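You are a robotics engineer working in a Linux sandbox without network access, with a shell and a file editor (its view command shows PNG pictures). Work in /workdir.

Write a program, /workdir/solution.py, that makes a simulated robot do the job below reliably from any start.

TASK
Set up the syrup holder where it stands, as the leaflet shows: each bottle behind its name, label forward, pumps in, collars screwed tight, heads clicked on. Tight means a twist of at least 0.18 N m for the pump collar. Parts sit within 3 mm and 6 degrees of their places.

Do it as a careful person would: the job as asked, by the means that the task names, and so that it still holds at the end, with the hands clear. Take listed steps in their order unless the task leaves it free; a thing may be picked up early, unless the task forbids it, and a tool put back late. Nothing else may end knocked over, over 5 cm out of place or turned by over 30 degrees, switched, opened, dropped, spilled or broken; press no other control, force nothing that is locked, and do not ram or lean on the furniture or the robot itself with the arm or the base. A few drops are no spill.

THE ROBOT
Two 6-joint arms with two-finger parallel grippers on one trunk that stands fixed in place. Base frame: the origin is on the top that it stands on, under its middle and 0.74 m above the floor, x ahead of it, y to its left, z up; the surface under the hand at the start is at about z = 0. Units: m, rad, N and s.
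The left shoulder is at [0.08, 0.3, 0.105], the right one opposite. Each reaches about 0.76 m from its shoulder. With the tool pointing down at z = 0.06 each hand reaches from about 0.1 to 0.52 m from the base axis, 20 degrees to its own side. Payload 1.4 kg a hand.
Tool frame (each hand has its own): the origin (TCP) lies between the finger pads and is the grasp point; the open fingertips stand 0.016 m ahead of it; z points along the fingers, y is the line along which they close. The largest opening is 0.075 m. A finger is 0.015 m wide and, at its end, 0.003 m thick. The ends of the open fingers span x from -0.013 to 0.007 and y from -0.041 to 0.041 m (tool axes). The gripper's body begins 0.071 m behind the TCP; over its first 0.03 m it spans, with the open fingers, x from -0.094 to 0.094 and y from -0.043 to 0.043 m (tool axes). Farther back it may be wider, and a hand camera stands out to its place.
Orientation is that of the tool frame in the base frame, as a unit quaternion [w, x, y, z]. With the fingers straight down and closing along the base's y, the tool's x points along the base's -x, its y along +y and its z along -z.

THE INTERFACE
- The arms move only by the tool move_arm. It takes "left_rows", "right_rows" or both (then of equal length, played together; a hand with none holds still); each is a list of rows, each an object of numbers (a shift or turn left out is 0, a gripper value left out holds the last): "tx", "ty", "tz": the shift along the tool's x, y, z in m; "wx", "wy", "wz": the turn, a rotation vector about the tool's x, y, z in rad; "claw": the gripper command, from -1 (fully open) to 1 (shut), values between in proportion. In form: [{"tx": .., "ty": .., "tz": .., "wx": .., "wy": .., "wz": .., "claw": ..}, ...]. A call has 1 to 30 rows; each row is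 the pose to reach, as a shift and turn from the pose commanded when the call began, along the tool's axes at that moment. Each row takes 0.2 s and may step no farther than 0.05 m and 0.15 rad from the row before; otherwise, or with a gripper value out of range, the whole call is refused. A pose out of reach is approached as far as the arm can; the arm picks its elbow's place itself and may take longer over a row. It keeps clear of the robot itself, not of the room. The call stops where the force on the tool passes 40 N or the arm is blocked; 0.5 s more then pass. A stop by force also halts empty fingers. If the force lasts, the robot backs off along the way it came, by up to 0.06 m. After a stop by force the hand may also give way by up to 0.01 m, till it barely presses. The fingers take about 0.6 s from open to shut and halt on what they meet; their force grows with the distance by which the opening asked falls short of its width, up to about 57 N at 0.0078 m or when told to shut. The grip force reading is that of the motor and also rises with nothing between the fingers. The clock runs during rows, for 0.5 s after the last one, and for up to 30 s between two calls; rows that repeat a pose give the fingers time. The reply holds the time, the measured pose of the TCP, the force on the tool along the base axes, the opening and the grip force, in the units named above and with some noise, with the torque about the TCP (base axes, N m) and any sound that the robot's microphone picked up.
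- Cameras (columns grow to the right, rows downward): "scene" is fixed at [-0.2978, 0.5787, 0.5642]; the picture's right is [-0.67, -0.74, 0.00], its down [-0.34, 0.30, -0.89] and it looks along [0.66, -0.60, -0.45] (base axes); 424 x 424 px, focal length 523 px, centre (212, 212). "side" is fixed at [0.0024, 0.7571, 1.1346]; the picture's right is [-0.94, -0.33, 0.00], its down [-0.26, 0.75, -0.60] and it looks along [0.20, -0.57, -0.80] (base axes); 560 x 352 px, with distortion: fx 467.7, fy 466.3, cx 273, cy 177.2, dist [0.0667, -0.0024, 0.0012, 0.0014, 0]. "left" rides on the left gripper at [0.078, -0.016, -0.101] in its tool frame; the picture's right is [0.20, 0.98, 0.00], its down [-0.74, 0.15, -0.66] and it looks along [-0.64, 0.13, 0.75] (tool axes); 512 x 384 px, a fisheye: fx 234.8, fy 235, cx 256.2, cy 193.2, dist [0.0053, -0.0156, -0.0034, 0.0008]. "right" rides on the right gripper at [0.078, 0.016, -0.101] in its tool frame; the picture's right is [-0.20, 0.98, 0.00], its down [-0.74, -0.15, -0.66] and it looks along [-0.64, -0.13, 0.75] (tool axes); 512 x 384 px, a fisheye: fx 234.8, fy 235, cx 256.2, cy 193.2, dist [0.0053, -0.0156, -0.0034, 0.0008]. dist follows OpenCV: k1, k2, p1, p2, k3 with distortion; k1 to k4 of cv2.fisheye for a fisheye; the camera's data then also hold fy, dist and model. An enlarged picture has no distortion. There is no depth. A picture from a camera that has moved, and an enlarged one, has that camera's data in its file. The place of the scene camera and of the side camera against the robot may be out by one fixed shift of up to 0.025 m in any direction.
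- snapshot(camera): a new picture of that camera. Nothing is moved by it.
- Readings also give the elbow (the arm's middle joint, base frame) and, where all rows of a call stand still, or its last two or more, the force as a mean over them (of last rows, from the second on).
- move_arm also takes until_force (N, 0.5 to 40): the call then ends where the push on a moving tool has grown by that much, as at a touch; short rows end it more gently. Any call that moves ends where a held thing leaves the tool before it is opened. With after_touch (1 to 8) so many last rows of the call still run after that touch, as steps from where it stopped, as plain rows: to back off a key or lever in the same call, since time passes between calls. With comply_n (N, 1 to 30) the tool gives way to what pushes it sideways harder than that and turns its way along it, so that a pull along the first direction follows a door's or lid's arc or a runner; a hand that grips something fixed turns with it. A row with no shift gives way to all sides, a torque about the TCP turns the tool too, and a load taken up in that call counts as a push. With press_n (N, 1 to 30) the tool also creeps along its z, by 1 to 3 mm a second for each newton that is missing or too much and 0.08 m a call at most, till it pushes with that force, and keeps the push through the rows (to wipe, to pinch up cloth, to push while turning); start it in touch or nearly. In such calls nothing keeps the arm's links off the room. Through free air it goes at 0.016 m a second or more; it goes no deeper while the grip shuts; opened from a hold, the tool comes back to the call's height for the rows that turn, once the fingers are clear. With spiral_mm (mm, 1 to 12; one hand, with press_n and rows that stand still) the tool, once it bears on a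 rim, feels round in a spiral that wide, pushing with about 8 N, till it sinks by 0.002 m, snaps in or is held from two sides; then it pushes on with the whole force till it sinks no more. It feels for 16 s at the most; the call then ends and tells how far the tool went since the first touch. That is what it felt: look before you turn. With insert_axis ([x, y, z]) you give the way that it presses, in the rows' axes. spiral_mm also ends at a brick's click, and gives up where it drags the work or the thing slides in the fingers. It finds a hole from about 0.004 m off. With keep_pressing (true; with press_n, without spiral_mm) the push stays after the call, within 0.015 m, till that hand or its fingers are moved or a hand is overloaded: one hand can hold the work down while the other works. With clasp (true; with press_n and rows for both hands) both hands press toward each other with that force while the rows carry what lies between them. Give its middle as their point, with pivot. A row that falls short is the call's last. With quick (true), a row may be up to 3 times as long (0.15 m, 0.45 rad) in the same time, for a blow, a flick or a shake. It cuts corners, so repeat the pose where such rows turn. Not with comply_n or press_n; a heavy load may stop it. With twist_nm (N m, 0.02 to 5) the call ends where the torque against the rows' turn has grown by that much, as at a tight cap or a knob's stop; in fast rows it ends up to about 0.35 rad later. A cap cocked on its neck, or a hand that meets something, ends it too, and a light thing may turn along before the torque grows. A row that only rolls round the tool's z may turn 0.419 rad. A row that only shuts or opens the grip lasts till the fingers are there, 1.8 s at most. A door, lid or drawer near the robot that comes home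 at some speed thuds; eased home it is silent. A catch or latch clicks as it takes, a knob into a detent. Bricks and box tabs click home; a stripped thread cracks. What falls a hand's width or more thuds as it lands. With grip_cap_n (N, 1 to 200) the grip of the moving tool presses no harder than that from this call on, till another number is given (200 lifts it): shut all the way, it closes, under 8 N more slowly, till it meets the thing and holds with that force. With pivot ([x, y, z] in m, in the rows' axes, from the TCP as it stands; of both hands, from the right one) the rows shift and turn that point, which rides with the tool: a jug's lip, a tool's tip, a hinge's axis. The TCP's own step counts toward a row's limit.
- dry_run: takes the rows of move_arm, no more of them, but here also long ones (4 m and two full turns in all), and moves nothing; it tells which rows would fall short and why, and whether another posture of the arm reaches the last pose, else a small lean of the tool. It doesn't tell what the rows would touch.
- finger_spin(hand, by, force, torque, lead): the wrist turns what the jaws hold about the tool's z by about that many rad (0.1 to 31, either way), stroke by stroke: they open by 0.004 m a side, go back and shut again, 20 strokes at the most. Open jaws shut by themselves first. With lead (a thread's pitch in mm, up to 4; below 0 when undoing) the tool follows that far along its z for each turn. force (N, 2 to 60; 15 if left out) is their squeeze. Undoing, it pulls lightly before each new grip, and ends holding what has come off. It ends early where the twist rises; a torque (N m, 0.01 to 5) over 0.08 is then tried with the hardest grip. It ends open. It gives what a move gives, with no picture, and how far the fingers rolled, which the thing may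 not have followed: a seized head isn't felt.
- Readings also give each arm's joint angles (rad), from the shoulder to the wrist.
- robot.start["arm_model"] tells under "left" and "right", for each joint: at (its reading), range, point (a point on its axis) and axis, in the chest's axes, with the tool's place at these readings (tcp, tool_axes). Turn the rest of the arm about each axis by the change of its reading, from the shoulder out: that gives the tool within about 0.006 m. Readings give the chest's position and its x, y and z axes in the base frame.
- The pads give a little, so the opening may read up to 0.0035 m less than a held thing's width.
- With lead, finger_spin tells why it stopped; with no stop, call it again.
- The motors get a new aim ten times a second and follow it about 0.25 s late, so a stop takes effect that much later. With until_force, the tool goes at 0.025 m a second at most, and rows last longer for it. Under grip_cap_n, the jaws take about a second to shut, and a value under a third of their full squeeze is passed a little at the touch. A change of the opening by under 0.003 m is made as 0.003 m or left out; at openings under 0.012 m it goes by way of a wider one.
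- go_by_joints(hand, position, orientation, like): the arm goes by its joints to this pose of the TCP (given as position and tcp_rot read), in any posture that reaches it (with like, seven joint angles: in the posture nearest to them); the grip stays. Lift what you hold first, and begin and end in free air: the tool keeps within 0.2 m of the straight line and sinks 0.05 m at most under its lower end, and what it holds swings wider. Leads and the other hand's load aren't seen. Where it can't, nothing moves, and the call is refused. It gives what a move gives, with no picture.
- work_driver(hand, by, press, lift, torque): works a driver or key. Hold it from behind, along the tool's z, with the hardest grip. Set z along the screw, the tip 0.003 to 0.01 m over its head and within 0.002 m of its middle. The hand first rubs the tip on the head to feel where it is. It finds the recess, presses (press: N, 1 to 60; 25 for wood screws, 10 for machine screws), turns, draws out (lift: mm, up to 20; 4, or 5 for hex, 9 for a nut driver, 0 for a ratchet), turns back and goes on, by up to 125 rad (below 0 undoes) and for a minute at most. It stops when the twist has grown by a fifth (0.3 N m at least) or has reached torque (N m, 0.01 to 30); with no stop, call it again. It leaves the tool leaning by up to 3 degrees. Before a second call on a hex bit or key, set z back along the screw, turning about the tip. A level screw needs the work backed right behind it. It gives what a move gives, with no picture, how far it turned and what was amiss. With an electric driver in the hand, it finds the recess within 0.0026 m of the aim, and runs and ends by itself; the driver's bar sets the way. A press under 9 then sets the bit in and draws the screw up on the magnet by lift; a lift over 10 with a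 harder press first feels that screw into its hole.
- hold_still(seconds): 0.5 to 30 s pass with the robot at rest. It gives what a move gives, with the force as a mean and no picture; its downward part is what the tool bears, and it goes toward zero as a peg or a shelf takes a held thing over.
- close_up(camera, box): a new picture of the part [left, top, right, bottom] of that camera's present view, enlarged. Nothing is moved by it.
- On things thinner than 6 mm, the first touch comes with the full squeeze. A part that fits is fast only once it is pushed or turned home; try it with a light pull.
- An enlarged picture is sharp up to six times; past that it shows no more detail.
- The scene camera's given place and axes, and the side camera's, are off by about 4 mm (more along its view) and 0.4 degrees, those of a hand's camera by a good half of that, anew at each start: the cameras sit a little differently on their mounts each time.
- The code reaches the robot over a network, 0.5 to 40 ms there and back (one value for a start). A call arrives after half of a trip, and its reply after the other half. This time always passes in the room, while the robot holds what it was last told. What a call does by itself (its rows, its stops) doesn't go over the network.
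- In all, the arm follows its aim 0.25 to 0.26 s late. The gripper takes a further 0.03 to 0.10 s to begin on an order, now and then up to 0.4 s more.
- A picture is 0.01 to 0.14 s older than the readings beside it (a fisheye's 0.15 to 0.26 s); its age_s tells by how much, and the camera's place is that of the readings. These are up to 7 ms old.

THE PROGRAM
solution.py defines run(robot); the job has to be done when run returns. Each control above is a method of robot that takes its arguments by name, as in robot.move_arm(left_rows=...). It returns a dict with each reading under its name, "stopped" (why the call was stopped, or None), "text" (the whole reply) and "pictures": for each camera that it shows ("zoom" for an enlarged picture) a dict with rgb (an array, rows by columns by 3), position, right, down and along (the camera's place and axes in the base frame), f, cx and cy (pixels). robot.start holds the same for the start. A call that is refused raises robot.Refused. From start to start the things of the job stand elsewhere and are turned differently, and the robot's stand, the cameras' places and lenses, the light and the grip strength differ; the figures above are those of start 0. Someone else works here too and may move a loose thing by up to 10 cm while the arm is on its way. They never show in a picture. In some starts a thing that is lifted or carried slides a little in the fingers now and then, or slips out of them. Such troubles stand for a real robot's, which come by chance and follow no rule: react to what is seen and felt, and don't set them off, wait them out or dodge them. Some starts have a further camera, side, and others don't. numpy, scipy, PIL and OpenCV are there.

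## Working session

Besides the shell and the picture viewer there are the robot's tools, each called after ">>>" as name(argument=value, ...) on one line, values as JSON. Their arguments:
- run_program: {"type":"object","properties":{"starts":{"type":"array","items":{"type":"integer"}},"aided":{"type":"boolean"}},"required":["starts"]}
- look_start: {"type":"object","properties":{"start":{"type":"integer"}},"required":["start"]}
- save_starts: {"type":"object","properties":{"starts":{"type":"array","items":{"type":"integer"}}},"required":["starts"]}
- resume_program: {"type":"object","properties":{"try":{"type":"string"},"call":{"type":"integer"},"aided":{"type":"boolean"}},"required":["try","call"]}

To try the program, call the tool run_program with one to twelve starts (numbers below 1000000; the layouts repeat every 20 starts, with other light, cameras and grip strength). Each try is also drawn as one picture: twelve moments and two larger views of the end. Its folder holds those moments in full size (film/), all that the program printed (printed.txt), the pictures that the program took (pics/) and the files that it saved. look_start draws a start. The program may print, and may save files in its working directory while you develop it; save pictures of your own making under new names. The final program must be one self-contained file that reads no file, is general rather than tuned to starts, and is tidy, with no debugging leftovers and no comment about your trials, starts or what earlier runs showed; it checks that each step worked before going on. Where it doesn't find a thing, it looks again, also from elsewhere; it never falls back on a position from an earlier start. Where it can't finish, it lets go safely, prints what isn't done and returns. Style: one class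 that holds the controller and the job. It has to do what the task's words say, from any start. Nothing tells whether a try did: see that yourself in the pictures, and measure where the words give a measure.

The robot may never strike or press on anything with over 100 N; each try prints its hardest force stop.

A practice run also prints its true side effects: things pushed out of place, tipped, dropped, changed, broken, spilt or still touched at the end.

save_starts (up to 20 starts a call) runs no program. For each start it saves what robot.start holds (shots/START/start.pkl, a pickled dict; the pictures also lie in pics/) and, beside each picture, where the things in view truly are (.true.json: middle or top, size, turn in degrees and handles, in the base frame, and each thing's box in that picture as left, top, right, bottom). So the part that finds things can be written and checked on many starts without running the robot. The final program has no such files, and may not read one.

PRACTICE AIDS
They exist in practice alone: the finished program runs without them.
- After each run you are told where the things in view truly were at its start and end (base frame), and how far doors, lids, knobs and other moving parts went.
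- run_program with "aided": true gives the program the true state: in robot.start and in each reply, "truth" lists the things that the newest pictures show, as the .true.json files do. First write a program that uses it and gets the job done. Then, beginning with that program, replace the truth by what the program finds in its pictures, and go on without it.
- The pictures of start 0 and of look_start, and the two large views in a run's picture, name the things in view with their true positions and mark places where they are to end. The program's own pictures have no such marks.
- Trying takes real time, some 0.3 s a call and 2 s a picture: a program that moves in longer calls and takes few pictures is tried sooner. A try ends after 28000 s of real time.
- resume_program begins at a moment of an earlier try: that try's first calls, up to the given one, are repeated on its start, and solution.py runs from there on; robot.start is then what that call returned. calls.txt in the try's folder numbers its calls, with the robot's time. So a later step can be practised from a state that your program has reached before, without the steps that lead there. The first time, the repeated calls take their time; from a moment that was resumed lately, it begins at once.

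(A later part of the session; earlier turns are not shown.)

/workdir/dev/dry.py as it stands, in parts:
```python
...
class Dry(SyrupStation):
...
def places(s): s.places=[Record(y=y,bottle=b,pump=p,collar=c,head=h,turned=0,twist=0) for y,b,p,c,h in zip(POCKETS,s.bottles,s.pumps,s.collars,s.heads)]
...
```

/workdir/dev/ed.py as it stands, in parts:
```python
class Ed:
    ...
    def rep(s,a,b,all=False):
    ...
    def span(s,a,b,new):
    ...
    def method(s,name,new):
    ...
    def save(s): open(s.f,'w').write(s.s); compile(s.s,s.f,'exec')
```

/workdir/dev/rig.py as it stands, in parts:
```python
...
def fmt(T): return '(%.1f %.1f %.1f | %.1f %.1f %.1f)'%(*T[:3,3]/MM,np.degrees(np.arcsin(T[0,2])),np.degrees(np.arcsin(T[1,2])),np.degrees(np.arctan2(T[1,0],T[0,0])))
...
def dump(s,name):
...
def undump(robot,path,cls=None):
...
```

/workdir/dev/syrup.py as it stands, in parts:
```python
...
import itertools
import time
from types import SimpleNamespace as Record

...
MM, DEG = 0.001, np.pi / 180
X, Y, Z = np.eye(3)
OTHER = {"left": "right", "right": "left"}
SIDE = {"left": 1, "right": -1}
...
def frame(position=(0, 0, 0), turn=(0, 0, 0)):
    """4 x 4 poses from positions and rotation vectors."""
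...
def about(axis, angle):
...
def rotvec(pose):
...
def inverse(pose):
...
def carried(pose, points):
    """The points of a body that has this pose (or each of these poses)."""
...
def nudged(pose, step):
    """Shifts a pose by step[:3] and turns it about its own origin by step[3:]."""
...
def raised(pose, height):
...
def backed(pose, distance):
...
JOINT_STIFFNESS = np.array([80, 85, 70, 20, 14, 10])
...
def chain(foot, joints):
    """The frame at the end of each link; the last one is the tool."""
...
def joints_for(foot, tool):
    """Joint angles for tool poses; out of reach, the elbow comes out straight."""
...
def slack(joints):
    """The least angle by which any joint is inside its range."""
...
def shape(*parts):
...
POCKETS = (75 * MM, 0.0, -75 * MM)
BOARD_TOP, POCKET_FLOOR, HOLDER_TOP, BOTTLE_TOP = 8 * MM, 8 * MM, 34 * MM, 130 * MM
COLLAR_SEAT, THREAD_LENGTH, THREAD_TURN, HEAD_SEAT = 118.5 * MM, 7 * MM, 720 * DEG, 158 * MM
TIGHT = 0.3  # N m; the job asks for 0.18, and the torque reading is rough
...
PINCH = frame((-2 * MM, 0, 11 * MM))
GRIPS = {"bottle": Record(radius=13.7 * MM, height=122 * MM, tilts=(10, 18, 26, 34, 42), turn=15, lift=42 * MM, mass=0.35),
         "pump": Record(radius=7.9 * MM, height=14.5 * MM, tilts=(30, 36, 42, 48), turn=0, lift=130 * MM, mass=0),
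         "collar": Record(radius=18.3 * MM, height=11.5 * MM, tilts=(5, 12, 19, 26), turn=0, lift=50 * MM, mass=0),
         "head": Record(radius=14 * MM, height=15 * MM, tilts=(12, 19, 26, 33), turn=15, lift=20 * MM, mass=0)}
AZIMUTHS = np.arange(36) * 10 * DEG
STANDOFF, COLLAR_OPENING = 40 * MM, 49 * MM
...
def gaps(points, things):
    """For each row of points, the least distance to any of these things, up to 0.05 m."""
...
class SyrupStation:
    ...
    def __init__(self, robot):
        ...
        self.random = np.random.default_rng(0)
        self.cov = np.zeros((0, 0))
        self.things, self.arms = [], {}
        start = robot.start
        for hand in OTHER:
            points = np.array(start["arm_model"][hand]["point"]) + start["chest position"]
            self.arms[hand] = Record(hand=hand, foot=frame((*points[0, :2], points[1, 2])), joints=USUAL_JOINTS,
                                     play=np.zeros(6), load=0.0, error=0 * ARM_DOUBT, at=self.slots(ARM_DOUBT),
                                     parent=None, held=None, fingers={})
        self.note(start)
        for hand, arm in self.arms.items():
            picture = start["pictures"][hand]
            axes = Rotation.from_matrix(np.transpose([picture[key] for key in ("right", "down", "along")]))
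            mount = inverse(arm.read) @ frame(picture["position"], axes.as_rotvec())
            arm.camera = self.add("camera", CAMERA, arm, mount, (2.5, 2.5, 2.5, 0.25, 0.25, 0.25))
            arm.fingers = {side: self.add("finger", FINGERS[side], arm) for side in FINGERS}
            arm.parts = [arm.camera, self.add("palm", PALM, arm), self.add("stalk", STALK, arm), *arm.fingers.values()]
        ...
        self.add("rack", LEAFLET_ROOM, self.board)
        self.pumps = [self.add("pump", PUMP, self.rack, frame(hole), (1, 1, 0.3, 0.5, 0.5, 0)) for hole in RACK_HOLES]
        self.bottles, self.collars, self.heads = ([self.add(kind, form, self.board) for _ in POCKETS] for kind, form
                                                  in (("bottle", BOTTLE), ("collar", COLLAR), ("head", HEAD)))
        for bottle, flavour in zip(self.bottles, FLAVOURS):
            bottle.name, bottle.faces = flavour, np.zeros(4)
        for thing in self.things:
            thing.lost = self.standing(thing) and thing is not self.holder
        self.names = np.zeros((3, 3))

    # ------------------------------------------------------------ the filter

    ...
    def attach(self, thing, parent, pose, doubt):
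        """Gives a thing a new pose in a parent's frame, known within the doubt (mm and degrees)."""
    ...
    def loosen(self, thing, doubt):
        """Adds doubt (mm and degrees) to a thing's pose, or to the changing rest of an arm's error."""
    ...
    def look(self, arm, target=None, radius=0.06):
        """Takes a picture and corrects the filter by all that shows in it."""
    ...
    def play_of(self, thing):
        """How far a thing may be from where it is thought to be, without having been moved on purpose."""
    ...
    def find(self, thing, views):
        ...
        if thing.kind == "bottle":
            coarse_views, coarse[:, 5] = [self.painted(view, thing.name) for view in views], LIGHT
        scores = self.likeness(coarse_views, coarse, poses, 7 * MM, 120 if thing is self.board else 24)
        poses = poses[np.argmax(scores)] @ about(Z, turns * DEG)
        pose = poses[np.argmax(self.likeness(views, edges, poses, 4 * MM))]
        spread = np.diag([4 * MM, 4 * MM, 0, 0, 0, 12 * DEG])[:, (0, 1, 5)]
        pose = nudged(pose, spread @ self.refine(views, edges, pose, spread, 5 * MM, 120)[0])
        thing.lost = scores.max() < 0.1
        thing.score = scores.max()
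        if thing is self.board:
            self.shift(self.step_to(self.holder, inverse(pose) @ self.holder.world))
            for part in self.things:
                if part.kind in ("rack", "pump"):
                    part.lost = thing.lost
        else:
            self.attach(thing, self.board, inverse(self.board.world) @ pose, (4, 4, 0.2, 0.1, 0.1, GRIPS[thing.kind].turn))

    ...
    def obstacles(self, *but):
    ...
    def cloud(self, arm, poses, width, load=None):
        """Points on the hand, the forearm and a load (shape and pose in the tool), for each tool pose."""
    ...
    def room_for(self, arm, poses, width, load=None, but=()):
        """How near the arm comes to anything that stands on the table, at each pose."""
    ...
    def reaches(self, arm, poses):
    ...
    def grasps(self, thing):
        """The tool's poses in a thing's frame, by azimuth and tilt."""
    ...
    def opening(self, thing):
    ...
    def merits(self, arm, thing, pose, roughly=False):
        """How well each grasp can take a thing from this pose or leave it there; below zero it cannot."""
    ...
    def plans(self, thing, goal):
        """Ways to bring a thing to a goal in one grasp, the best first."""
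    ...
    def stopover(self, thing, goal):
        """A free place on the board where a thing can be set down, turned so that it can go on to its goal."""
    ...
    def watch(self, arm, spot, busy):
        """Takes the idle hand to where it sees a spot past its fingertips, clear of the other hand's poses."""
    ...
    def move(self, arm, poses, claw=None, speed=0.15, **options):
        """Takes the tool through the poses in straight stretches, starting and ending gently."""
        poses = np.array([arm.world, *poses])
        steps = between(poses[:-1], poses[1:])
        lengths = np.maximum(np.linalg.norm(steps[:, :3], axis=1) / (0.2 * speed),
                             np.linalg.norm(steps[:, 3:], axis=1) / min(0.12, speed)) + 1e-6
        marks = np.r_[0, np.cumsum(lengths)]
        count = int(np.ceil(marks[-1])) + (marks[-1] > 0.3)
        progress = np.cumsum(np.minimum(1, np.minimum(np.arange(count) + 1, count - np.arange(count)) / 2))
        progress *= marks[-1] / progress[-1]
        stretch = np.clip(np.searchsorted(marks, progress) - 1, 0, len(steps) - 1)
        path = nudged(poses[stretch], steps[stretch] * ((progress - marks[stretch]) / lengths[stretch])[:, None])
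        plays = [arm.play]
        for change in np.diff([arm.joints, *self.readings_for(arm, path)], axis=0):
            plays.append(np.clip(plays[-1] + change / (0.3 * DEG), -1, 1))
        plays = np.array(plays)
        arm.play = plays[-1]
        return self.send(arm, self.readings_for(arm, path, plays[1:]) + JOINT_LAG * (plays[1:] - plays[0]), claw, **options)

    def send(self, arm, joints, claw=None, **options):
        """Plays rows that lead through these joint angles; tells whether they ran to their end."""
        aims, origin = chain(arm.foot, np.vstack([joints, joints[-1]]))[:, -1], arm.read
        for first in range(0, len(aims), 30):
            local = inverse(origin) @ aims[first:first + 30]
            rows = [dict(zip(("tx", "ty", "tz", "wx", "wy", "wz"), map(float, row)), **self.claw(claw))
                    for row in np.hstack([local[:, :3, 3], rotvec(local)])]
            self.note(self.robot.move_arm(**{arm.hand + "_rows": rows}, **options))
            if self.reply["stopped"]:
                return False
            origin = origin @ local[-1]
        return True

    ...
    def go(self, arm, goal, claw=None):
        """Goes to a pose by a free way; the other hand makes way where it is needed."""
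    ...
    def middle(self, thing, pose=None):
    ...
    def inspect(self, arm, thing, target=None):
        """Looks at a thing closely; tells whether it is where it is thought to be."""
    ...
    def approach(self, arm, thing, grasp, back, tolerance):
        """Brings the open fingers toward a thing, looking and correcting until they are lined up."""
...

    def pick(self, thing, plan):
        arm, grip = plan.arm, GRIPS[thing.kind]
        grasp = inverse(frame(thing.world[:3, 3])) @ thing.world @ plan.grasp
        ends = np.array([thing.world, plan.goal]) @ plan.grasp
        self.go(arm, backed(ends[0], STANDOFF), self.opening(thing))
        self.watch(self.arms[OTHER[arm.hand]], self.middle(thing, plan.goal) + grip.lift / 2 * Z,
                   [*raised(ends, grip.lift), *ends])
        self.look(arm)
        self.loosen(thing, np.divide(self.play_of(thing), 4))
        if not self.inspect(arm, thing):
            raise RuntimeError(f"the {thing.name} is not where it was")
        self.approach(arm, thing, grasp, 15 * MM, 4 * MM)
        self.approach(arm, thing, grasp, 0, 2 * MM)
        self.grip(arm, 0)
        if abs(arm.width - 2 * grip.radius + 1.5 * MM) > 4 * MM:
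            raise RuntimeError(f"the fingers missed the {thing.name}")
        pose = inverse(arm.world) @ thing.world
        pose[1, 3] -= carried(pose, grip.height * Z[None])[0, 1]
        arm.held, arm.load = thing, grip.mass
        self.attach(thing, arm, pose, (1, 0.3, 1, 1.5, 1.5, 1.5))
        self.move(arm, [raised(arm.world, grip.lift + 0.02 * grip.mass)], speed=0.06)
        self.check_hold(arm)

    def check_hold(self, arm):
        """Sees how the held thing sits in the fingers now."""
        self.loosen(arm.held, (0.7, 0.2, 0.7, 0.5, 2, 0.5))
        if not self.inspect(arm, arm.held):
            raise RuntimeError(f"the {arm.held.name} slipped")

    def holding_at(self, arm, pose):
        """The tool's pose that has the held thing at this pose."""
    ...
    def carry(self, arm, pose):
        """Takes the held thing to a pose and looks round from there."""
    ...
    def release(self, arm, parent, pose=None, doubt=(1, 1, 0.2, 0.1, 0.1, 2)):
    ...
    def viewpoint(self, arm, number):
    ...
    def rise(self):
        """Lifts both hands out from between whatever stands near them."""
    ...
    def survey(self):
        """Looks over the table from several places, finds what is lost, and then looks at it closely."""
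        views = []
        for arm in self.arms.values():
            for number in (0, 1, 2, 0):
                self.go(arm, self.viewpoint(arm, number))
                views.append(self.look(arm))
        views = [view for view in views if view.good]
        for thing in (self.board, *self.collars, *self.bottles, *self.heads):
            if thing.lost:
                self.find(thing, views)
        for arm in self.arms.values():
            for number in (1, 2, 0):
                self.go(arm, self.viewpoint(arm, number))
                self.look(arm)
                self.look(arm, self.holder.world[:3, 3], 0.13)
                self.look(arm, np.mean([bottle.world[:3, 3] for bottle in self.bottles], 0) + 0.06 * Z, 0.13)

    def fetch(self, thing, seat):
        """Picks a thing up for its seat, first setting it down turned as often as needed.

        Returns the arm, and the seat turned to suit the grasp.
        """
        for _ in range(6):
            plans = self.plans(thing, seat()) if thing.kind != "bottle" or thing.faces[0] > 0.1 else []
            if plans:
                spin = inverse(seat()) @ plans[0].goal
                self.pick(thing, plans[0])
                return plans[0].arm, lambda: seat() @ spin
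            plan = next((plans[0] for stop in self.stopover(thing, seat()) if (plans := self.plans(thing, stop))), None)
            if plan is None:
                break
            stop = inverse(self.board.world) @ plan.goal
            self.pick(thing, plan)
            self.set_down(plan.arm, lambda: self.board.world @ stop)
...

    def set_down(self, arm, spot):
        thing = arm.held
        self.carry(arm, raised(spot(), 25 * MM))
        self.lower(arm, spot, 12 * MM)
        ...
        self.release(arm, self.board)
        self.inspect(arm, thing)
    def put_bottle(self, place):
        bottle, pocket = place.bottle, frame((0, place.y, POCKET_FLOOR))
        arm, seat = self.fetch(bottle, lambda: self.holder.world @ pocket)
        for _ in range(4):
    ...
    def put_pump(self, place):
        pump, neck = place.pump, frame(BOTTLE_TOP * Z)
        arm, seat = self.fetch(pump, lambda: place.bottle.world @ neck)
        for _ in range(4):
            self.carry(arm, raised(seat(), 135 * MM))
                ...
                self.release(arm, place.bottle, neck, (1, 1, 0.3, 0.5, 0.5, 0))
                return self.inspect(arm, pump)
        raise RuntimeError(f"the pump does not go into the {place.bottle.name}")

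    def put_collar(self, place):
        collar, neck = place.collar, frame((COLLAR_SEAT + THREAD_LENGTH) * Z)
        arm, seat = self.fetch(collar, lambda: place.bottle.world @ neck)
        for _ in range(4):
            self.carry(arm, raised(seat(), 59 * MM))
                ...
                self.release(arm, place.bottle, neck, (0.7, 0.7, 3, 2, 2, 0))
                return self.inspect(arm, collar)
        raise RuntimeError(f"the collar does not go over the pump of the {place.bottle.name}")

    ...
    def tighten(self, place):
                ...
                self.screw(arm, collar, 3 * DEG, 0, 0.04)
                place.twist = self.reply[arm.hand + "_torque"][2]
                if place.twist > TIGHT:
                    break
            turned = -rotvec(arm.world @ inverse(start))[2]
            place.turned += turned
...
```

```bash
cd /workdir/dev; cp syrup.py syrup_v1.py; cat > e1.py <<'E'
from ed import Ed
e=Ed()
e.rep("import time\n","")
e.rep("        thing.score = scores.max()\n","")
e.rep("COLLAR_SEAT, THREAD_LENGTH, THREAD_TURN, HEAD_SEAT = 118.5 * MM, 7 * MM, 720 * DEG, 158 * MM",
      "COLLAR_SEAT, THREAD_LENGTH, THREAD_TURN = 118.5 * MM, 7 * MM, 720 * DEG\nSTEM_TOP, HEAD_DEPTH = 41 * MM, 12 * MM")
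e.rep("""        self.names = np.zeros((3, 3))
""","""        self.names = np.zeros((3, 3))
        self.places = [Record(y=y, bottle=None, pump=None, collar=None, head=None, turned=0.0, tight=False) for y in POCKETS]
""")
e.rep("parent=None, held=None, fingers={})","parent=None, held=None, aim=None, spin=None, fingers={})")
e.rep("""        arm.play = plays[-1]
""","""        arm.play, arm.aim = plays[-1], arm.joints
""")
e.rep("""        aims, origin = chain(arm.foot, np.vstack([joints, joints[-1]]))[:, -1], arm.read
""","""        origin, *aims = chain(arm.foot, np.vstack([arm.aim, joints, joints[-1]]))[:, -1]
        arm.aim = joints[-1]
""")
e.rep("""            if self.reply["stopped"]:
                return False
""","""            if self.reply["stopped"]:
                arm.aim = arm.joints
                return False
""")
e.method("press",'''
    def press(self, arm, force):
        """Pushes straight down with this force: each soft joint is aimed as far on as it gives way."""
        heights = (chain(arm.foot, arm.joints + 1e-4 * np.eye(7, 6))[:, -1] @ PINCH)[:, 2, 3]
        levers = (heights[6] - heights[:6]) / 1e-4
        self.send(arm, np.linspace(arm.aim, arm.joints + force * levers / JOINT_STIFFNESS, 9)[1:])
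''')
e.span("    def pick(self","    def check_hold",'''    def take(self, thing, plan):
        """Shuts the fingers on a thing, with the other hand watching where it is to go."""
        arm, grip = plan.arm, GRIPS[thing.kind]
        grasp = inverse(frame(thing.world[:3, 3])) @ thing.world @ plan.grasp
        ends = np.array([thing.world, plan.goal]) @ plan.grasp
        self.go(arm, backed(ends[0], STANDOFF), self.opening(thing))
        self.watch(self.arms[OTHER[arm.hand]], self.middle(thing, plan.goal) + grip.lift / 2 * Z,
                   [*raised(ends, grip.lift), *ends])
        self.look(arm)
        self.loosen(thing, np.divide(self.play_of(thing), 4))
        if not self.inspect(arm, thing):
            raise RuntimeError(f"the {thing.name} is not where it was")
        self.approach(arm, thing, grasp, 15 * MM, 4 * MM)
        self.approach(arm, thing, grasp, 0, 2 * MM)
        self.grip(arm, 0)
        if not self.gripping(arm, thing):
            raise RuntimeError(f"the fingers missed the {thing.name}")
        pose = inverse(arm.world) @ thing.world
        pose[1, 3] -= carried(pose, grip.height * Z[None])[0, 1]
        arm.held = thing
        self.attach(thing, arm, pose, (1, 0.3, 1, 1.5, 1.5, 1.5))

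    def gripping(self, arm, thing):
        return abs(arm.width - 2 * GRIPS[thing.kind].radius + 1.5 * MM) < 4 * MM

    def pick(self, thing, plan):
        arm, grip = plan.arm, GRIPS[thing.kind]
        self.take(thing, plan)
        arm.load = grip.mass
        self.move(arm, [raised(arm.world, grip.lift + 0.02 * grip.mass)], speed=0.06)
        self.check_hold(arm)

''')
e.rep("""        if not self.inspect(arm, arm.held):
""","""        if not self.gripping(arm, arm.held) or not self.inspect(arm, arm.held):
""")
e.method("lower",'''
    def sight(self, arm, goal, lead=0.0):
        """How far the point of the held thing's axis that leads is from its goal, as both cameras see it."""
        thing = arm.held
        if not self.gripping(arm, thing):
            raise RuntimeError(f"the {thing.name} slipped")
        self.loosen(thing, (0.2, 0.1, 0.2, 0.1, 0.4, 0.2))
        for eye in (arm, self.arms[OTHER[arm.hand]]):
            self.look(eye, self.middle(thing), 0.5 * np.ptp(thing.shape.skin, axis=0).max() + 0.03)
        return carried(inverse(goal()) @ thing.world, lead * Z[None])[0] - lead * Z

    def lower(self, arm, goal, height, lead=0.0, tolerance=1.0):
        """Brings the held thing to a height over its goal and lines it up; tells whether it got down so far."""
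        for _ in range(6):
            self.move(arm, [self.holding_at(arm, raised(goal(), height))], speed=0.04)
            off = self.sight(arm, goal, lead)
            if np.hypot(*off[:2]) < tolerance:
                break
        return off[2] < height + 8 * MM
''')
e.span("    def fetch(self","    def set_down",'''    def fetch(self, things, seat):
        """Picks up the handiest of these things for a seat, first setting it down turned as often as needed.

        Returns the arm, and the seat turned to suit the grasp.
        """
        for _ in range(7):
            for arm in self.arms.values():
                if arm.held and arm.spin is not None:
                    return arm, lambda: seat() @ arm.spin
                if arm.held:
                    self.set_down(arm)
            loose = [thing for thing in things if thing.parent in (self.board, self.rack) and not thing.lost]
            direct = [(plan, thing) for thing in loose if thing.kind != "bottle" or thing.faces[0] > 0.1
                      for plan in self.plans(thing, seat())[:1]]
            detours = ((plan, thing) for thing in loose if thing.kind != "pump"
                       for stop in self.stopover(thing, seat()) for plan in self.plans(thing, stop))
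            plan, thing = max(direct, key=lambda pair: pair[0].merit) if direct else next(detours, (None, None))
            if plan is None:
                break
            plan.arm.spin = inverse(seat()) @ plan.goal if direct else None
            plan.arm.stop = inverse(self.board.world) @ plan.goal
            self.pick(thing, plan)
        raise RuntimeError(f"no {things[0].name} can be taken to its place")

''')
e.rep("""    def set_down(self, arm, spot):
        thing = arm.held
""","""    def set_down(self, arm):
        def spot():
            return self.board.world @ arm.stop

        thing = arm.held
""")
e.rep("aim=None, spin=None,","aim=None, spin=None, stop=None,")
e.rep("self.fetch(bottle, lambda","self.fetch([bottle], lambda")
e.rep("""        pump, neck = place.pump, frame(BOTTLE_TOP * Z)
        arm, seat = self.fetch(pump, lambda: place.bottle.world @ neck)
""","""        neck = frame(BOTTLE_TOP * Z)
        arm, seat = self.fetch(self.pumps, lambda: place.bottle.world @ neck)
        pump = arm.held
""")
e.rep("""                return self.inspect(arm, pump)
""","""                place.pump = pump
                return self.inspect(arm, pump)
""")
e.rep("""        collar, neck = place.collar, frame((COLLAR_SEAT + THREAD_LENGTH) * Z)
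        arm, seat = self.fetch(collar, lambda: place.bottle.world @ neck)
""","""        neck = frame((COLLAR_SEAT + THREAD_LENGTH) * Z)
        arm, seat = self.fetch(self.collars, lambda: place.bottle.world @ neck)
        collar = arm.held
""")
e.rep("""                return self.inspect(arm, collar)
""","""                place.collar = collar
                return self.inspect(arm, collar)
""")
e.rep("""                place.twist = self.reply[arm.hand + "_torque"][2]
                if place.twist > TIGHT:
                    break
""","""                place.tight = self.reply[arm.hand + "_torque"][2] > TIGHT
                if place.tight:
                    break
""")
e.rep("            if place.twist > TIGHT:\n","            if place.tight:\n")
e.s+='''
    def stem(self, place):
        """Where a head meets the top of a pump's stem, with its spout forward."""
        turn = rotvec(self.holder.world) + rotvec(place.bottle.pose) / 2
        return frame(carried(place.pump.world, STEM_TOP * Z[None])[0], turn * Z)

    def click(self, arm, place, seat):
        """Feels for the stem with the held head and pushes it home; tells whether it clicked."""
        shares = np.linspace(0, 1, 28)
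        spiral = about(Z, 6 * np.pi * shares) @ frame(np.outer(shares, 1.6 * MM * X) - 4 * MM * Z)
        self.move(arm, self.holding_at(arm, seat() @ frame(spiral[:, :3, 3])), speed=0.004)
        for force in (6, 19, 25, 31):
            self.press(arm, force)
            heard = "snap" in self.reply["text"]
            self.loosen(place.bottle, (0.2, 0.2, 0, 0.2, 0.2, 0))
            depth = -self.sight(arm, seat)[2]
            home = heard or depth > HEAD_DEPTH - 1.5 * MM
            if home or depth < 1.6 * MM:
                break
        self.press(arm, 0)
        return home

    def leave_head(self, arm, place):
        turn = rotvec(inverse(place.pump.world) @ arm.held.world) * Z
        place.head = arm.held
        self.release(arm, place.pump, frame((STEM_TOP - HEAD_DEPTH) * Z, turn), (0.3, 0.3, 1, 1, 1, 3))
        self.loosen(place.bottle, (0.7, 0.7, 0, 0, 0, 2))
        for eye in self.arms.values():
            self.inspect(eye, place.head)

    def put_head(self, place):
        arm, seat = self.fetch(self.heads, lambda: self.stem(place))
        self.loosen(place.pump, (1, 1, 0.3, 1, 1, 0))
        self.carry(arm, raised(seat(), 18 * MM))
        for _ in range(10):
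            self.lower(arm, seat, 5 * MM, 0, 1.2 * MM)
            if self.click(arm, place, seat):
                return self.leave_head(arm, place)
        raise RuntimeError(f"the head does not click onto the pump of the {place.bottle.name}")

    def recover(self):
        """Frees the hands and finds again whatever is not where it was."""
        for arm in self.arms.values():
            if arm.held and not self.gripping(arm, arm.held):
                thing, arm.held, arm.load = arm.held, None, 0.0
                self.attach(thing, self.board, inverse(self.board.world) @ thing.world, (0,) * 6)
                thing.lost = True
        if not any(arm.held for arm in self.arms.values()):
            for arm in self.arms.values():
                self.grip(arm, max(arm.width, 0.045))
                if self.room_for(arm, arm.world[None], arm.width)[0] < 10 * MM:
                    self.move(arm, [backed(arm.world, STANDOFF)], speed=0.06)
            self.survey()

    def attempt(self, step, place):
        for left in reversed(range(4)):
            try:
                return step(place)
            except (RuntimeError, self.robot.Refused) as trouble:
                if not left:
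                    raise
                print(f"Trying again: {trouble}.")
                self.recover()

    def work(self):
        self.rise()
        self.survey()
        order = max(itertools.permutations(range(3)), key=lambda order: self.names[range(3), order].sum())
        for place, number in zip(self.places, order):
            place.bottle = self.bottles[number]
        for steps, way in (([self.put_bottle], -1), ([self.put_pump], 1), ([self.put_collar, self.tighten], -1),
                           ([self.put_head], 1)):
            for place, step in itertools.product(self.places[::way], steps):
                self.attempt(step, place)
        for arm in self.arms.values():
            self.go(arm, self.viewpoint(arm, 0), 0.075)
'''
e.rep("""                views.append(self.look(arm))
        views = [view for view in views if view.good]
""","""                views.append(self.look(arm))
                matches.append([thing.match if thing.seen > 12 else -1 for thing in loose])
        views = [view for view in views if view.good]
        for thing, match in zip(loose, np.max(matches, axis=0)):
            thing.lost |= 0 <= match < 0.45
""")
e.rep("""        views = []
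        for arm in self.arms.values():
            for number in (0, 1, 2, 0):
                self.go(arm, self.viewpoint(arm, number))
""","""        views, matches = [], []
        loose = [thing for thing in self.things if thing.parent is self.board and thing.kind in GRIPS]
        for arm in self.arms.values():
            for number in (0, 1, 2, 0):
                self.go(arm, self.viewpoint(arm, number), 0.075)
""")
e.save()
E
python e1.py && grep -n "Record\b" syrup.py | head -3
```

```text
3:from types import SimpleNamespace as Record
167:    return Record(planes=np.unique(hull.equations.round(6), axis=0), corners=corners, edges=np.concatenate(edges),
176:    return Record(planes=None, edges=np.concatenate(edges), tint=tint)
```

```bash
cd /workdir/dev; export OMP_NUM_THREADS=1 OPENBLAS_NUM_THREADS=1; python - <<'E'
from ed import Ed
e=Ed('dry.py')
e.span("    def pick(s","",'''    def take(s,thing,plan):
        s.target=thing; t=plan.goal@plan.grasp
        s.out.append('%s:%s%d/%d'%(thing.name[:3],plan.arm.hand[0],np.degrees(np.arctan2(t[1,2],t[0,2])),round(np.degrees(np.arccos(-t[2,2]))))); super().take(thing,plan)
    def survey(s): pass
    def click(s,arm,place,seat): s.move(arm,[s.holding_at(arm,raised(seat(),-.012))]); return True
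    def sweep(s,c):
        k=super().sweep(c); s.target=c; s.out.append('T%s%d'%(k.arm.hand[0],10*len(k.grasps)-10)); return k
    def screw(s,arm,collar,angle,sink,speed):
        super().screw(arm,collar,angle,sink,speed); s.reply[arm.hand+'_torque']=[0,0,1]; return speed>.1
    def attempt(s,step,place): return step(place)
if __name__=='__main__':
    for n in eval(sys.argv[1]):
        s=Dry(n); t=time.time()
        try: s.work()
        except RuntimeError as x: s.out.append('FAIL '+str(x)); dump(s,'/tmp/f%d.pkl'%n)
        print(n,s.missing if any(s.missing) else '','%.0fs'%(time.time()-t),*s.out,flush=True)
''')
e.save()
E
(timeout 560 python dry.py "range(0,20,2)" > /tmp/d0.txt 2>&1 &) ; timeout 560 python dry.py "range(1,20,2)" > /tmp/d1.txt 2>&1; sleep 5; cat /tmp/d0.txt /tmp/d1.txt
```

```text
0  100s min:l-40/26 car:l9/42 van:l-70/42 van:l-50/26 pum:l0/48 pum:l-20/48 pum:r59/36 col:l-40/26 Tl120 SLACK0.01 col:l-40/26 Tl120 col:l-29/26 Tl120 SLACK-0.01 hea:l-10/33 SLACK0.00 hea:r29/33 hea:r0/26 hea:r20/33
2  96s min:l-40/26 car:l-40/26 van:l-40/26 pum:r40/42 pum:r49/36 pum:r40/42 col:r40/26 Tr130 col:l-49/26 Tl120 col:l-40/26 Tl130 SLACK-0.01 hea:r29/33 SLACK0.00 hea:r150/12 hea:l-30/33 hea:r0/26 hea:r20/33
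dumped /tmp/f4.pkl at call 42
4  78s min:l-120/42 car:l-19/34 van:l-40/26 pum:r40/42 pum:r49/36 pum:r40/42 col:r40/26 Tr130 col:l-49/26 Tl120 col:l-40/26 Tl130 SLACK-0.01 hea:r29/33 SLACK-0.00 hea:r20/33 FAIL no head can be taken to its place
dumped /tmp/f6.pkl at call 42
6  68s min:l-40/26 car:r119/42 van:l-40/26 pum:r40/42 pum:r49/36 pum:r40/42 col:r40/26 Tr130 col:l-49/26 Tl120 col:l-40/26 Tl130 SLACK-0.01 hea:r29/33 SLACK0.01 hea:r20/33 FAIL no head can be taken to its place
8  72s min:l-40/26 car:l10/42 car:l-10/34 van:l-19/34 pum:r40/42 pum:r49/36 pum:r40/42 col:r40/26 Tr130 col:l-49/26 Tl120 col:l-40/26 Tl130 SLACK-0.01 hea:r29/33 SLACK0.01 hea:r29/26 hea:r0/26 hea:r20/33
dumped /tmp/f10.pkl at call 42
10  42s min:l-40/26 car:l-40/26 van:l20/34 pum:l-60/42 pum:r40/42 pum:r39/36 col:l-60/26 Tr120 col:l-39/26 Tl130 SLACK0.02 col:l-40/26 Tl130 SLACK0.01 hea:l-10/26 FAIL the left hand found no free way
12  59s min:l-40/34 car:l-40/26 van:l-40/26 pum:r40/42 pum:r49/36 pum:r40/42 col:r40/26 Tr130 col:l-49/26 Tl120 col:l-40/26 Tl130 SLACK-0.01 hea:r29/33 SLACK0.00 hea:r20/33 hea:r0/26 hea:r20/33
dumped /tmp/f1.pkl at call 42
1  74s min:l39/34 min:l-19/34 car:l-80/34 van:l-40/26 pum:l-60/42 pum:r40/42 pum:r39/36 col:l-59/26 Tr120 col:l-40/26 Tl130 SLACK0.02 col:l-40/26 Tl130 SLACK0.01 hea:l-150/12 FAIL the left hand found no free way
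3  70s min:l-40/26 car:l-50/34 van:l-40/26 pum:r40/42 pum:r49/36 pum:r40/42 col:r40/26 Tr130 col:l-49/26 Tl120 col:l-40/26 Tl130 SLACK-0.01 hea:r29/33 SLACK0.00 hea:r20/33 hea:r0/26 hea:r20/33
dumped /tmp/f5.pkl at call 42
5  58s min:l-40/26 car:l-40/26 van:l0/42 pum:r40/42 pum:r49/36 pum:r40/42 col:r40/26 Tr130 col:l-49/26 Tl120 col:l-40/26 Tl130 SLACK-0.01 hea:l-30/26 FAIL the left hand found no free way
7  89s min:l-40/26 car:l-40/26 van:l-40/26 pum:r40/42 pum:r49/36 pum:r40/42 col:r40/26 Tr130 col:l-49/26 Tl120 col:l-40/26 Tl130 SLACK-0.01 hea:r29/33 SLACK0.01 hea:r20/33 hea:r0/26 hea:r20/33
dumped /tmp/f9.pkl at call 42
9  51s min:l-60/42 min:l-90/26 car:l-40/26 van:l-30/26 pum:r59/42 pum:r59/36 pum:r49/36 col:l-60/26 Tr110 col:l-50/26 Tl120 FAIL no collar can be taken to its place
11  69s min:l-40/26 car:l-40/26 van:l-40/26 pum:r40/42 pum:r49/36 pum:r40/42 col:r40/26 Tr130 col:l-49/26 Tl120 col:l-40/26 Tl130 SLACK-0.01 hea:r29/33 SLACK0.00 hea:r20/33 hea:r0/26 hea:r20/33
13  65s min:l-90/34 car:l-40/26 van:l-40/26 pum:r40/42 pum:r49/36 pum:r40/42 col:r40/26 Tr130 col:l-49/26 Tl120 col:l-40/26 Tl130 SLACK-0.01 hea:r29/33 SLACK0.00 hea:r20/33 hea:r0/26 hea:r20/33
15  60s min:l-120/42 car:l-40/26 van:l-40/26 pum:r40/42 pum:r49/36 pum:r40/42 col:r40/26 Tr130 col:l-49/26 Tl120 col:l-40/26 Tl130 SLACK-0.01 hea:r29/33 SLACK0.00 hea:r20/33 hea:r0/26 hea:r20/33
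```

```bash
cd /workdir/dev; export OMP_NUM_THREADS=1 OPENBLAS_NUM_THREADS=1; cat > q1.py <<'E'
from dry import *
def show(m): return ' '.join('%d:%s'%(a*10 if a<=18 else a*10-360,'/'.join('%d'%(10*v) if v>0 else '-' for v in row)) for a,row in enumerate(m) if (row>0).any())
for n in (4,6,5,10,1,9):
    s=undump(Record(n=0),'/tmp/f%d.pkl'%n,Dry); print('==',n,fmt(s.holder.world))
    for a in s.arms.values(): print(a.hand,fmt(a.world),a.held and a.held.name)
    kind='collars' if n==9 else 'heads'
    for t in getattr(s,kind):
        if t.parent is s.board:
            print(t.name,fmt(t.world)); 
            for a in s.arms.values(): print('   ',a.hand,show(s.merits(a,t,t.world)))
    p=[p for p in (s.places[::-1] if n==9 else s.places) if getattr(p,kind[:-1]) is None][0]
    g=s.stem(p) if n!=9 else p.bottle.world@frame((0,0,.125)); print('goal',fmt(g))
    for a in s.arms.values(): print('   ',a.hand,show(s.merits(a,t,g)))
E
python q1.py
```

```text
== 4 (265.0 0.0 8.0 | 0.0 0.0 0.0)
left (226.3 142.2 251.4 | 8.2 -50.0 100.5) None
right (237.3 -10.1 231.7 | 30.8 10.7 -160.0) None
head (355.5 -185.5 8.0 | 0.0 0.0 -2.0)
    left 
    right 
goal (265.0 -75.0 187.0 | 0.0 0.0 0.0)
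    left -30:-/-/-/4 -20:-/-/-/0
    right 10:-/-/-/3 20:-/-/1/6 30:-/-/3/9
== 6 (265.0 0.0 8.0 | 0.0 0.0 0.0)
left (222.6 165.5 244.0 | 8.1 -49.5 100.5) None
right (237.3 -10.1 231.7 | 30.8 10.7 -160.0) None
head (357.6 -154.0 8.0 | 0.0 0.0 65.0)
    left 
    right 
goal (265.0 -75.0 187.0 | 0.0 0.0 0.0)
    left -30:-/-/-/5 -20:-/-/-/0
    right 10:-/-/-/3 20:-/-/1/6 30:-/-/3/9
== 5 (265.0 0.0 8.0 | 0.0 0.0 0.0)
left (278.2 95.3 185.6 | -13.8 -21.6 57.0) None
right (333.6 -243.0 184.9 | 9.7 16.5 -120.7) None
head (209.3 -158.8 8.0 | 0.0 0.0 8.0)
    left 0:-/-/0/- -30:4/9/9/- -20:2/8/8/- -10:-/2/3/-
    right 0:-/-/0/2 -30:9/9/9/9 -20:8/9/8/9 -10:2/2/3/6
head (282.0 -170.5 8.0 | 0.0 0.0 90.0)
    left 
    right 0:-/-/8/9 10:-/3/9/9 20:-/-/1/9 30:-/-/-/2 -30:-/-/-/4 -20:-/-/-/8 -10:-/-/0/9
head (356.2 -151.3 8.0 | 0.0 0.0 108.0)
    left 
    right 
goal (265.0 75.0 187.0 | 0.0 0.0 0.0)
    left -30:-/-/3/9 -20:-/-/1/6 -10:-/-/-/3
    right 20:-/-/-/0 30:-/-/-/4
== 10 (265.0 50.0 8.0 | 0.0 0.0 0.0)
left (274.4 147.2 185.6 | -9.9 -23.8 67.0) None
right (242.9 -262.0 210.5 | 22.5 31.4 -126.3) None
head (232.8 -130.9 8.0 | 0.0 0.0 -64.0)
    left 0:8/9/3/- 10:7/9/1/- 20:9/9/9/9 30:9/9/9/9 -10:9/9/4/-
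    right 0:2/-/-/- 10:7/5/0/- 20:9/9/7/2 30:9/9/9/9 150:0/9/9/9 160:-/4/9/9 170:-/-/9/9 180:-/-/5/6 -170:-/0/5/5 -160:8/7/4/- -150:7/2/-/-
head (282.0 -120.5 8.0 | 0.0 0.0 90.0)
    left 150:4/1/-/-
    right 0:-/-/7/6 10:-/3/9/9 20:-/-/1/9 30:-/-/-/8 -30:-/-/-/4 -20:-/-/-/5 -10:-/-/0/5
head (344.0 -120.5 8.0 | 0.0 0.0 90.0)
    left 180:-/2/2/-
    right 0:-/2/2/2
goal (265.0 125.0 187.0 | 0.0 0.0 0.0)
    left 0:-/-/-/0 -30:-/-/3/8 -20:-/-/2/6 -10:-/-/0/4
    right 
== 1 (265.0 50.0 8.0 | 0.0 0.0 0.0)
left (274.4 147.2 185.6 | -9.9 -23.8 67.0) None
right (296.4 -248.9 186.2 | 10.2 30.2 -109.4) None
head (216.6 -100.7 8.0 | 0.0 0.0 99.0)
    left 170:7/3/-/- 180:9/-/-/- -170:2/-/-/-
    right -20:-/-/-/0 -10:-/-/-/0
head (282.0 -120.5 8.0 | 0.0 0.0 90.0)
    left 150:4/1/-/-
    right 0:-/-/8/9 10:-/3/9/9 20:-/-/1/9 30:-/-/-/8 -30:-/-/-/4 -20:-/-/-/8 -10:-/-/0/9
head (344.0 -120.5 8.0 | 0.0 0.0 90.0)
    left 180:-/2/2/-
    right 0:-/2/2/2
goal (265.0 125.0 187.0 | 0.0 0.0 0.0)
    left 0:-/-/-/0 -30:-/-/3/8 -20:-/-/2/6 -10:-/-/0/4
    right 
== 9 (215.0 50.0 8.0 | 0.0 0.0 0.0)
left (225.5 66.2 188.4 | -10.7 -16.7 57.0) None
right (168.8 -133.5 222.5 | 9.0 42.1 -103.1) None
collar (173.0 235.0 8.0 | 0.0 0.0 0.0)
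    left 
    right 
goal (215.0 125.0 141.0 | 0.0 0.0 0.0)
    left 0:-/-/-/1 -100:-/-/-/0 -90:-/-/0/2 -80:-/-/1/5 -70:-/-/2/6 -60:-/-/3/7 -50:-/-/3/8 -40:-/-/3/7 -30:-/-/2/7 -20:-/-/1/5 -10:-/-/0/3
    right 50:-/-/-/2 60:-/-/-/4 70:-/-/-/4 80:-/-/-/3 90:-/-/-/2
```

```bash
cd /workdir/dev; export OMP_NUM_THREADS=1 OPENBLAS_NUM_THREADS=1; cat > e2.py <<'E'
from ed import Ed
e=Ed()
e.span('''# The point between the pads''','''AZIMUTHS =''','''# The point between the pads that goes on a thing's axis. For each kind: the radius where it is held, the height
# of that place, the tool's tilts and the best of them, and how far off its turn may be when first found.
PINCH = frame((-2 * MM, 0, 11 * MM))
GRIPS = {"bottle": Record(radius=13.7 * MM, height=122 * MM, tilts=np.arange(-6, 43, 8), tilt=26, turn=15,
                          lift=42 * MM, mass=0.35),
         "pump": Record(radius=7.9 * MM, height=14.5 * MM, tilts=np.arange(30, 49, 6), tilt=39, turn=0,
                        lift=130 * MM, mass=0),
         "collar": Record(radius=18.3 * MM, height=11.5 * MM, tilts=np.arange(-16, 34, 7), tilt=19, turn=0,
                          lift=50 * MM, mass=0),
         "head": Record(radius=14 * MM, height=15 * MM, tilts=np.arange(-9, 48, 7), tilt=19, turn=15,
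                        lift=20 * MM, mass=0)}
''')
e.rep("""        return merit + 0.02 * np.cos(AZIMUTHS[:, None] + rotvec(pose)[2] + SIDE[arm.hand] * 0.7) - 0.02
""","""        handy = 0.02 * np.cos(AZIMUTHS[:, None] + rotvec(pose)[2] + SIDE[arm.hand] * 0.7) - 0.02
        return merit * (1 - 0.0006 * (GRIPS[thing.kind].tilts - GRIPS[thing.kind].tilt) ** 2) + handy
""")
e.span("        for attempt in range(200):\n            picks","            if slack(joints_for(arm.foot, stops))",'''        for attempt in range(400):
            picks = np.sort(np.clip(self.random.integers(-3, 14, attempt % 2 + 1), 0, 10))
            picks = ([], [0, 10], [0], [10])[attempt] if attempt < 4 else picks
            stops, wander = raised(direct[picks], 0.015 if load else 0.05), float(attempt > 3)
            if attempt > 3 and self.random.random() < 0.5:
                stops[:, 2, 3] = np.maximum(stops[:, 2, 3], self.random.uniform(0.14, 0.26))
            if not load and attempt % 4 > 1:
                stops = stops @ about(Y, -0.3 - wander * self.random.uniform(-0.2, 0.3))
            if attempt > 20 and attempt % 5 > 2 and best.margin > -0.01 and len(best.stops):
                stops, wander = best.stops, 0.3
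            wander *= self.random.random()
            stops = nudged(stops, wander * self.random.standard_normal((len(stops), 6)) * (0.07, 0.07, 0.03, 0, 0, 0.5))
''')
e.rep("if best.margin > 0.02 - 0.07 * MM * attempt:","if best.margin > max(0.02 - 0.07 * MM * attempt, 6 * MM):")
e.save()
E
python e2.py; (timeout 570 python dry.py "[4,6,10,0,14,16,18]" > /tmp/d0.txt 2>&1 &) ; timeout 570 python dry.py "[1,5,9,17,19,2]" > /tmp/d1.txt 2>&1; sleep 5; cat /tmp/d0.txt /tmp/d1.txt
```

```text
4  50s min:l-120/42 car:l-19/26 van:l-40/26 pum:r40/42 pum:r49/36 pum:r40/42 col:l-40/33 Tr130 col:l-49/26 Tl120 col:l-40/26 Tl130 SLACK-0.01 hea:r20/40 SLACK0.02 hea:r20/33 hea:r9/47
dumped /tmp/f6.pkl at call 42
6  53s min:l-40/26 car:r119/42 van:l-40/26 pum:r40/42 pum:r49/36 pum:r40/42 col:l-40/33 Tr130 col:l-49/26 Tl120 col:l-40/26 Tl130 SLACK-0.01 hea:r20/40 SLACK0.00 hea:r20/33 FAIL no head can be taken to its place
10  49s min:l-40/26 car:l-40/26 van:l20/34 pum:l-60/42 pum:r40/42 pum:r39/36 col:l-60/26 Tr120 col:l-39/26 Tl130 SLACK0.02 col:l-40/26 Tl130 SLACK0.01 hea:r19/47 SLACK0.01 hea:r29/33 hea:r0/47
0  89s min:l-40/26 car:l9/42 van:l-70/34 van:l-50/26 pum:l0/48 pum:l-20/48 pum:r59/36 col:l-40/26 Tl120 SLACK0.01 col:l-40/26 Tl120 col:l-29/26 Tl120 SLACK-0.01 hea:l-10/40 SLACK0.00 hea:r29/40 hea:r0/26 hea:r29/40
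14  78s min:l-40/26 car:l9/42 van:l-40/26 pum:r40/42 pum:r49/36 pum:r40/42 col:l-39/33 Tr130 col:l-49/26 Tl120 col:l-40/26 Tl130 SLACK-0.01 hea:r20/40 SLACK-0.00 hea:r-30/5 hea:l-30/33 hea:r0/40
16  47s min:l-40/26 car:l-40/26 van:l-40/26 pum:r40/42 pum:r49/36 pum:r40/42 col:l-40/33 Tr130 col:l-49/26 Tl120 col:l-40/26 Tl130 SLACK-0.01 hea:r20/40 SLACK0.01 hea:r20/33 hea:r0/40
18  54s min:l-40/26 car:l-40/26 van:l-40/26 pum:r40/42 pum:r49/36 pum:r40/42 col:l-40/33 Tr130 col:l-49/26 Tl120 col:l-40/26 Tl130 SLACK-0.01 hea:r20/40 SLACK0.00 hea:r20/33 hea:r0/40
1  54s min:l39/34 min:l-19/34 car:l-80/26 van:l-40/26 pum:l-60/42 pum:r40/42 pum:r39/36 col:l-59/26 Tr120 col:l-40/26 Tl130 SLACK0.02 col:l-40/26 Tl130 SLACK0.01 hea:r19/47 hea:r20/40 hea:r0/47
dumped /tmp/f5.pkl at call 42
5  61s min:l-40/26 car:l-40/26 van:l0/42 pum:r40/42 pum:r49/36 pum:r40/42 col:l-40/33 Tr130 col:l-49/26 Tl120 col:l-40/26 Tl130 SLACK-0.01 hea:r20/40 SLACK0.01 hea:l-30/26 FAIL no head can be taken to its place
dumped /tmp/f9.pkl at call 42
9  161s min:l-50/26 min:l-100/26 car:l-40/26 van:l-30/26 pum:r59/42 pum:r59/36 pum:r49/36 col:l-60/26 Tr110 col:l-50/26 Tl120 col:l-100/16 col:l-49/26 Tl110 hea:l-150/26 hea:r19/5 hea:l-19/33 hea:r29/26 hea:l-30/40 FAIL no head can be taken to its place
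17  55s min:l-40/26 car:r109/42 van:l-40/26 pum:r40/42 pum:r49/36 pum:r40/42 col:l-40/33 Tr130 col:l-49/26 Tl120 col:l-40/26 Tl130 SLACK-0.01 hea:r29/40 SLACK-0.00 hea:r20/33 hea:r0/40
19  48s min:l-80/26 car:l-40/26 van:l-40/26 pum:r40/42 pum:r49/36 pum:r40/42 col:l-40/33 Tr130 col:l-49/26 Tl120 col:l-40/26 Tl130 SLACK-0.01 hea:r20/40 SLACK0.00 hea:r20/33 hea:r0/40
2  70s min:l-40/26 car:l-40/26 van:l-40/26 pum:r40/42 pum:r49/36 pum:r40/42 col:l-40/33 Tr130 col:l-49/26 Tl120 col:l-40/26 Tl130 SLACK-0.01 hea:r20/40 SLACK-0.00 hea:r0/47 hea:r-29/9 hea:l-30/40
```

```bash
cd /workdir/dev; export OMP_NUM_THREADS=1 OPENBLAS_NUM_THREADS=1; cat > q2.py <<'E'
from dry import *
for n in (5,6,9):
    s=undump(Record(n=0),'/tmp/f%d.pkl'%n,Dry); print('==',n,fmt(s.holder.world))
    t=[t for t in s.heads if t.parent is s.board][0]; print(fmt(t.world)); a=s.arms['right']
    tools=t.world@s.grasps(t)
    print('   ',GRIPS['head'].tilts)
    for k in range(36):
        if abs(np.sin(AZIMUTHS[k]))>.8: continue
        sl=s.reaches(a,tools[k])
        if sl.max()<.07: continue
        pts=s.cloud(a,tools[k],s.opening(t)); obs=s.obstacles(t,s.board)
        G=np.array([gaps(pts,[o]) for o in obs])
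        print('%4d'%(k*10),' '.join('%4s%3d%s'%(obs[G[:,j].argmin()].name[:4],G[:,j].min()/MM,' ' if sl[j]>.07 else '*') for j in range(len(sl))))
E
python q2.py
```

```text
== 5 (265.0 0.0 8.0 | 0.0 0.0 0.0)
(356.2 -151.3 8.0 | 0.0 0.0 108.0)
    [-9 -2  5 12 19 26 33 40 47]
   0 mint-19  mint-16  mint-13  mint -5  rack -3  rack -3  rack -2  rack -3  rack -3 
  10 mint-21  mint-13  mint -7  rack -2  rack -3  rack -3  rack -3  rack -2  rack -3*
  20 mint-16  mint -7  mint -2  rack -2  rack -3  rack -3  rack -3* rack -3* rack -6*
  30 mint-13  mint -5  rack -3  rack -3  rack -3* rack -3* rack -3* rack -4* rack-25*
  40 mint-17  mint -5  rack -3* rack -2* rack -3* rack -3* rack -3* rack-17* rack-41*
 160 rack -3  rack -2  rack -3* rack -2* rack -3* rack -3* rack -3* rack -1* rack -3*
 170 rack -3  rack -3  rack -2  rack -3  rack -3  rack -3* rack -3* rack -3* rack -2*
 180 rack -3  rack -3  rack -3  rack -2  rack -3  rack -3  rack -3  rack -3* mint -8*
 190 rack -3  rack -3  rack -3  rack -2  mint -7  mint -5  mint -4  cara -5  hold-14 
 200 rack -3  rack -1  rack -3  mint -8  mint-21  mint-21  mint-18  mint-18  mint-17 
 210 rack -3  rack  0  coll -5  mint-15  mint-21  mint-21  mint-21  mint-22  mint-24 
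 220 rack -3  rack -3  coll -8  mint-18  mint-24  mint-24  mint-21  mint-24  mint-23 
 230 rack -3  rack -3  mint -7  mint-18  mint-20  mint-19  mint-12  mint -8  hold-12 
 310 rack -2  rack  0  rack -3  rack -3  rack -3  rack -3  rack -3  rack -3  rack -2 
 320 rack -2  rack  0  rack -3  rack -3  rack -3  rack -3  rack -3  rack -3  rack -2 
 330 rack  3  rack  3  rack -3  rack -3  rack -3  rack -3  rack -3  rack -3  rack -3 
 340 rack  3  rack  3  rack -3  rack -3  rack -3  rack -3  rack -3  rack -3  rack -3 
 350 mint -3  mint -2  mint -1  rack -2  rack -3  rack -3  rack -2  rack -3  rack -3 
== 6 (265.0 0.0 8.0 | 0.0 0.0 0.0)
(357.6 -154.0 8.0 | 0.0 0.0 65.0)
    [-9 -2  5 12 19 26 33 40 47]
   0 rack -2  rack  0  rack -3  rack -3  rack -3  rack -3  rack -3  rack -3  rack -2 
  10 rack  0  rack  2  rack -3  rack -3  rack -3  rack -3  rack -3  rack -3  rack -3 
  20 rack  3  rack  3  rack -3  rack -3  rack -3  rack -3  rack -3  rack -3  rack -3 
  30 mint  2  mint  3  rack -2  rack -3  rack -3  rack -3  rack -3  rack -3  rack -3 
  40 mint-14  mint-11  mint -8  mint -6  rack -3  rack -3  rack -2  rack -3  rack -3 
  50 mint-20  mint-13  mint -7  rack -2  rack -1  rack -3  rack -2  rack -1  rack -3 
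 200 rack -1  rack -3  rack -2* rack -2* rack -3* rack -3* rack -3* rack -1* rack -3*
 210 rack -3  rack -3  rack -2  rack -2  rack -3* rack -3* rack -3* rack -3* rack -3*
 220 rack -3  rack -3  rack -3  rack -3  rack -3  rack -3  rack -3* rack -3* mint -7*
 230 rack -3  rack -3  rack -3  rack -2  rack -3  rack -3  rack -3  rack -3  hold -4*
 310 rack -3  rack  0  rack -3  rack -3  rack -2  rack -2  rack -3  rack  1  rack  9 
 320 rack -3  rack  0  rack -3  rack -3  rack -2  rack -3  rack -3  rack -1  rack  3 
 330 rack -3  rack  0  rack -3  rack -3  rack -2  rack -3  rack -3  rack -3  rack  0 
 340 rack -3  rack  0  rack -3  rack -3  rack -2  rack -3  rack -3  rack -3  rack -2 
 350 rack -3  rack  0  rack -3  rack -3  rack -3  rack -3  rack -3  rack -3  rack -2 
== 9 (215.0 50.0 8.0 | 0.0 0.0 0.0)
(314.5 -133.5 8.0 | 0.0 0.0 -92.0)
    [-9 -2  5 12 19 26 33 40 47]
   0 rack -3  rack -1* rack -3* rack -2* rack -3* rack -3* rack -2* rack -3* rack -3*
  10 rack -3  rack -3  rack -3  rack -3* rack -3* rack -3* rack -3* rack -3* rack -3*
  20 rack -3  rack -3  rack -2  rack -3  rack -3  rack -3* rack -3* rack -3* rack -3*
  30 rack -3  rack -3  rack -3  rack -3  rack -3  mint -6  mint-11  mint-13* mint-13*
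  40 rack -3  rack -3  rack -2  rack -3  mint -7  mint-12  mint-18  mint-21  mint-23 
  50 rack -3  rack -3  rack -2  mint -6  mint-22  mint-24  mint-24  mint-25  mint-25 
 130 rack -3  rack -3  rack -3  rack -3  rack -3  rack -3  rack -3  rack -3  rack -2 
 140 rack -3  rack  0  rack -3  rack -3  rack -3  rack -3  rack -3  rack -3  rack -2 
 150 rack -3  rack -3  rack -3  rack -3  rack -3  rack -3  rack -3  rack -3  rack -3 
 160 rack -3  rack  0  rack -3  rack -3  rack -3  rack -3  rack -3  rack -3  rack -3 
 170 rack -2  rack  0  rack -3  rack -3  rack -3  rack -3  rack -3  rack -3  rack -3 
 180 rack  3  rack  3  rack -3  rack -3  rack -3  rack -3  rack -3  rack -3  rack -3 
 190 rack  3  rack  3  rack -3  rack -3  rack -3  rack -3  rack -3  rack -3  rack -3 
 200 mint -1  rack  3  rack  0  rack -2  rack -3  rack -3  rack -3  rack -3  rack -3 
 210 mint  3  rack  3  rack  1  rack  0  rack -3  rack -3  rack -3  rack -3  rack -3 
 220 rack  3  rack  3  rack  3  rack  0  rack  0  rack -3  rack -3  rack -3* rack-12*
 230 rack  5  rack  3  rack  0  rack -1  rack -2  rack -3* rack -3* rack-10* rack-32*
```

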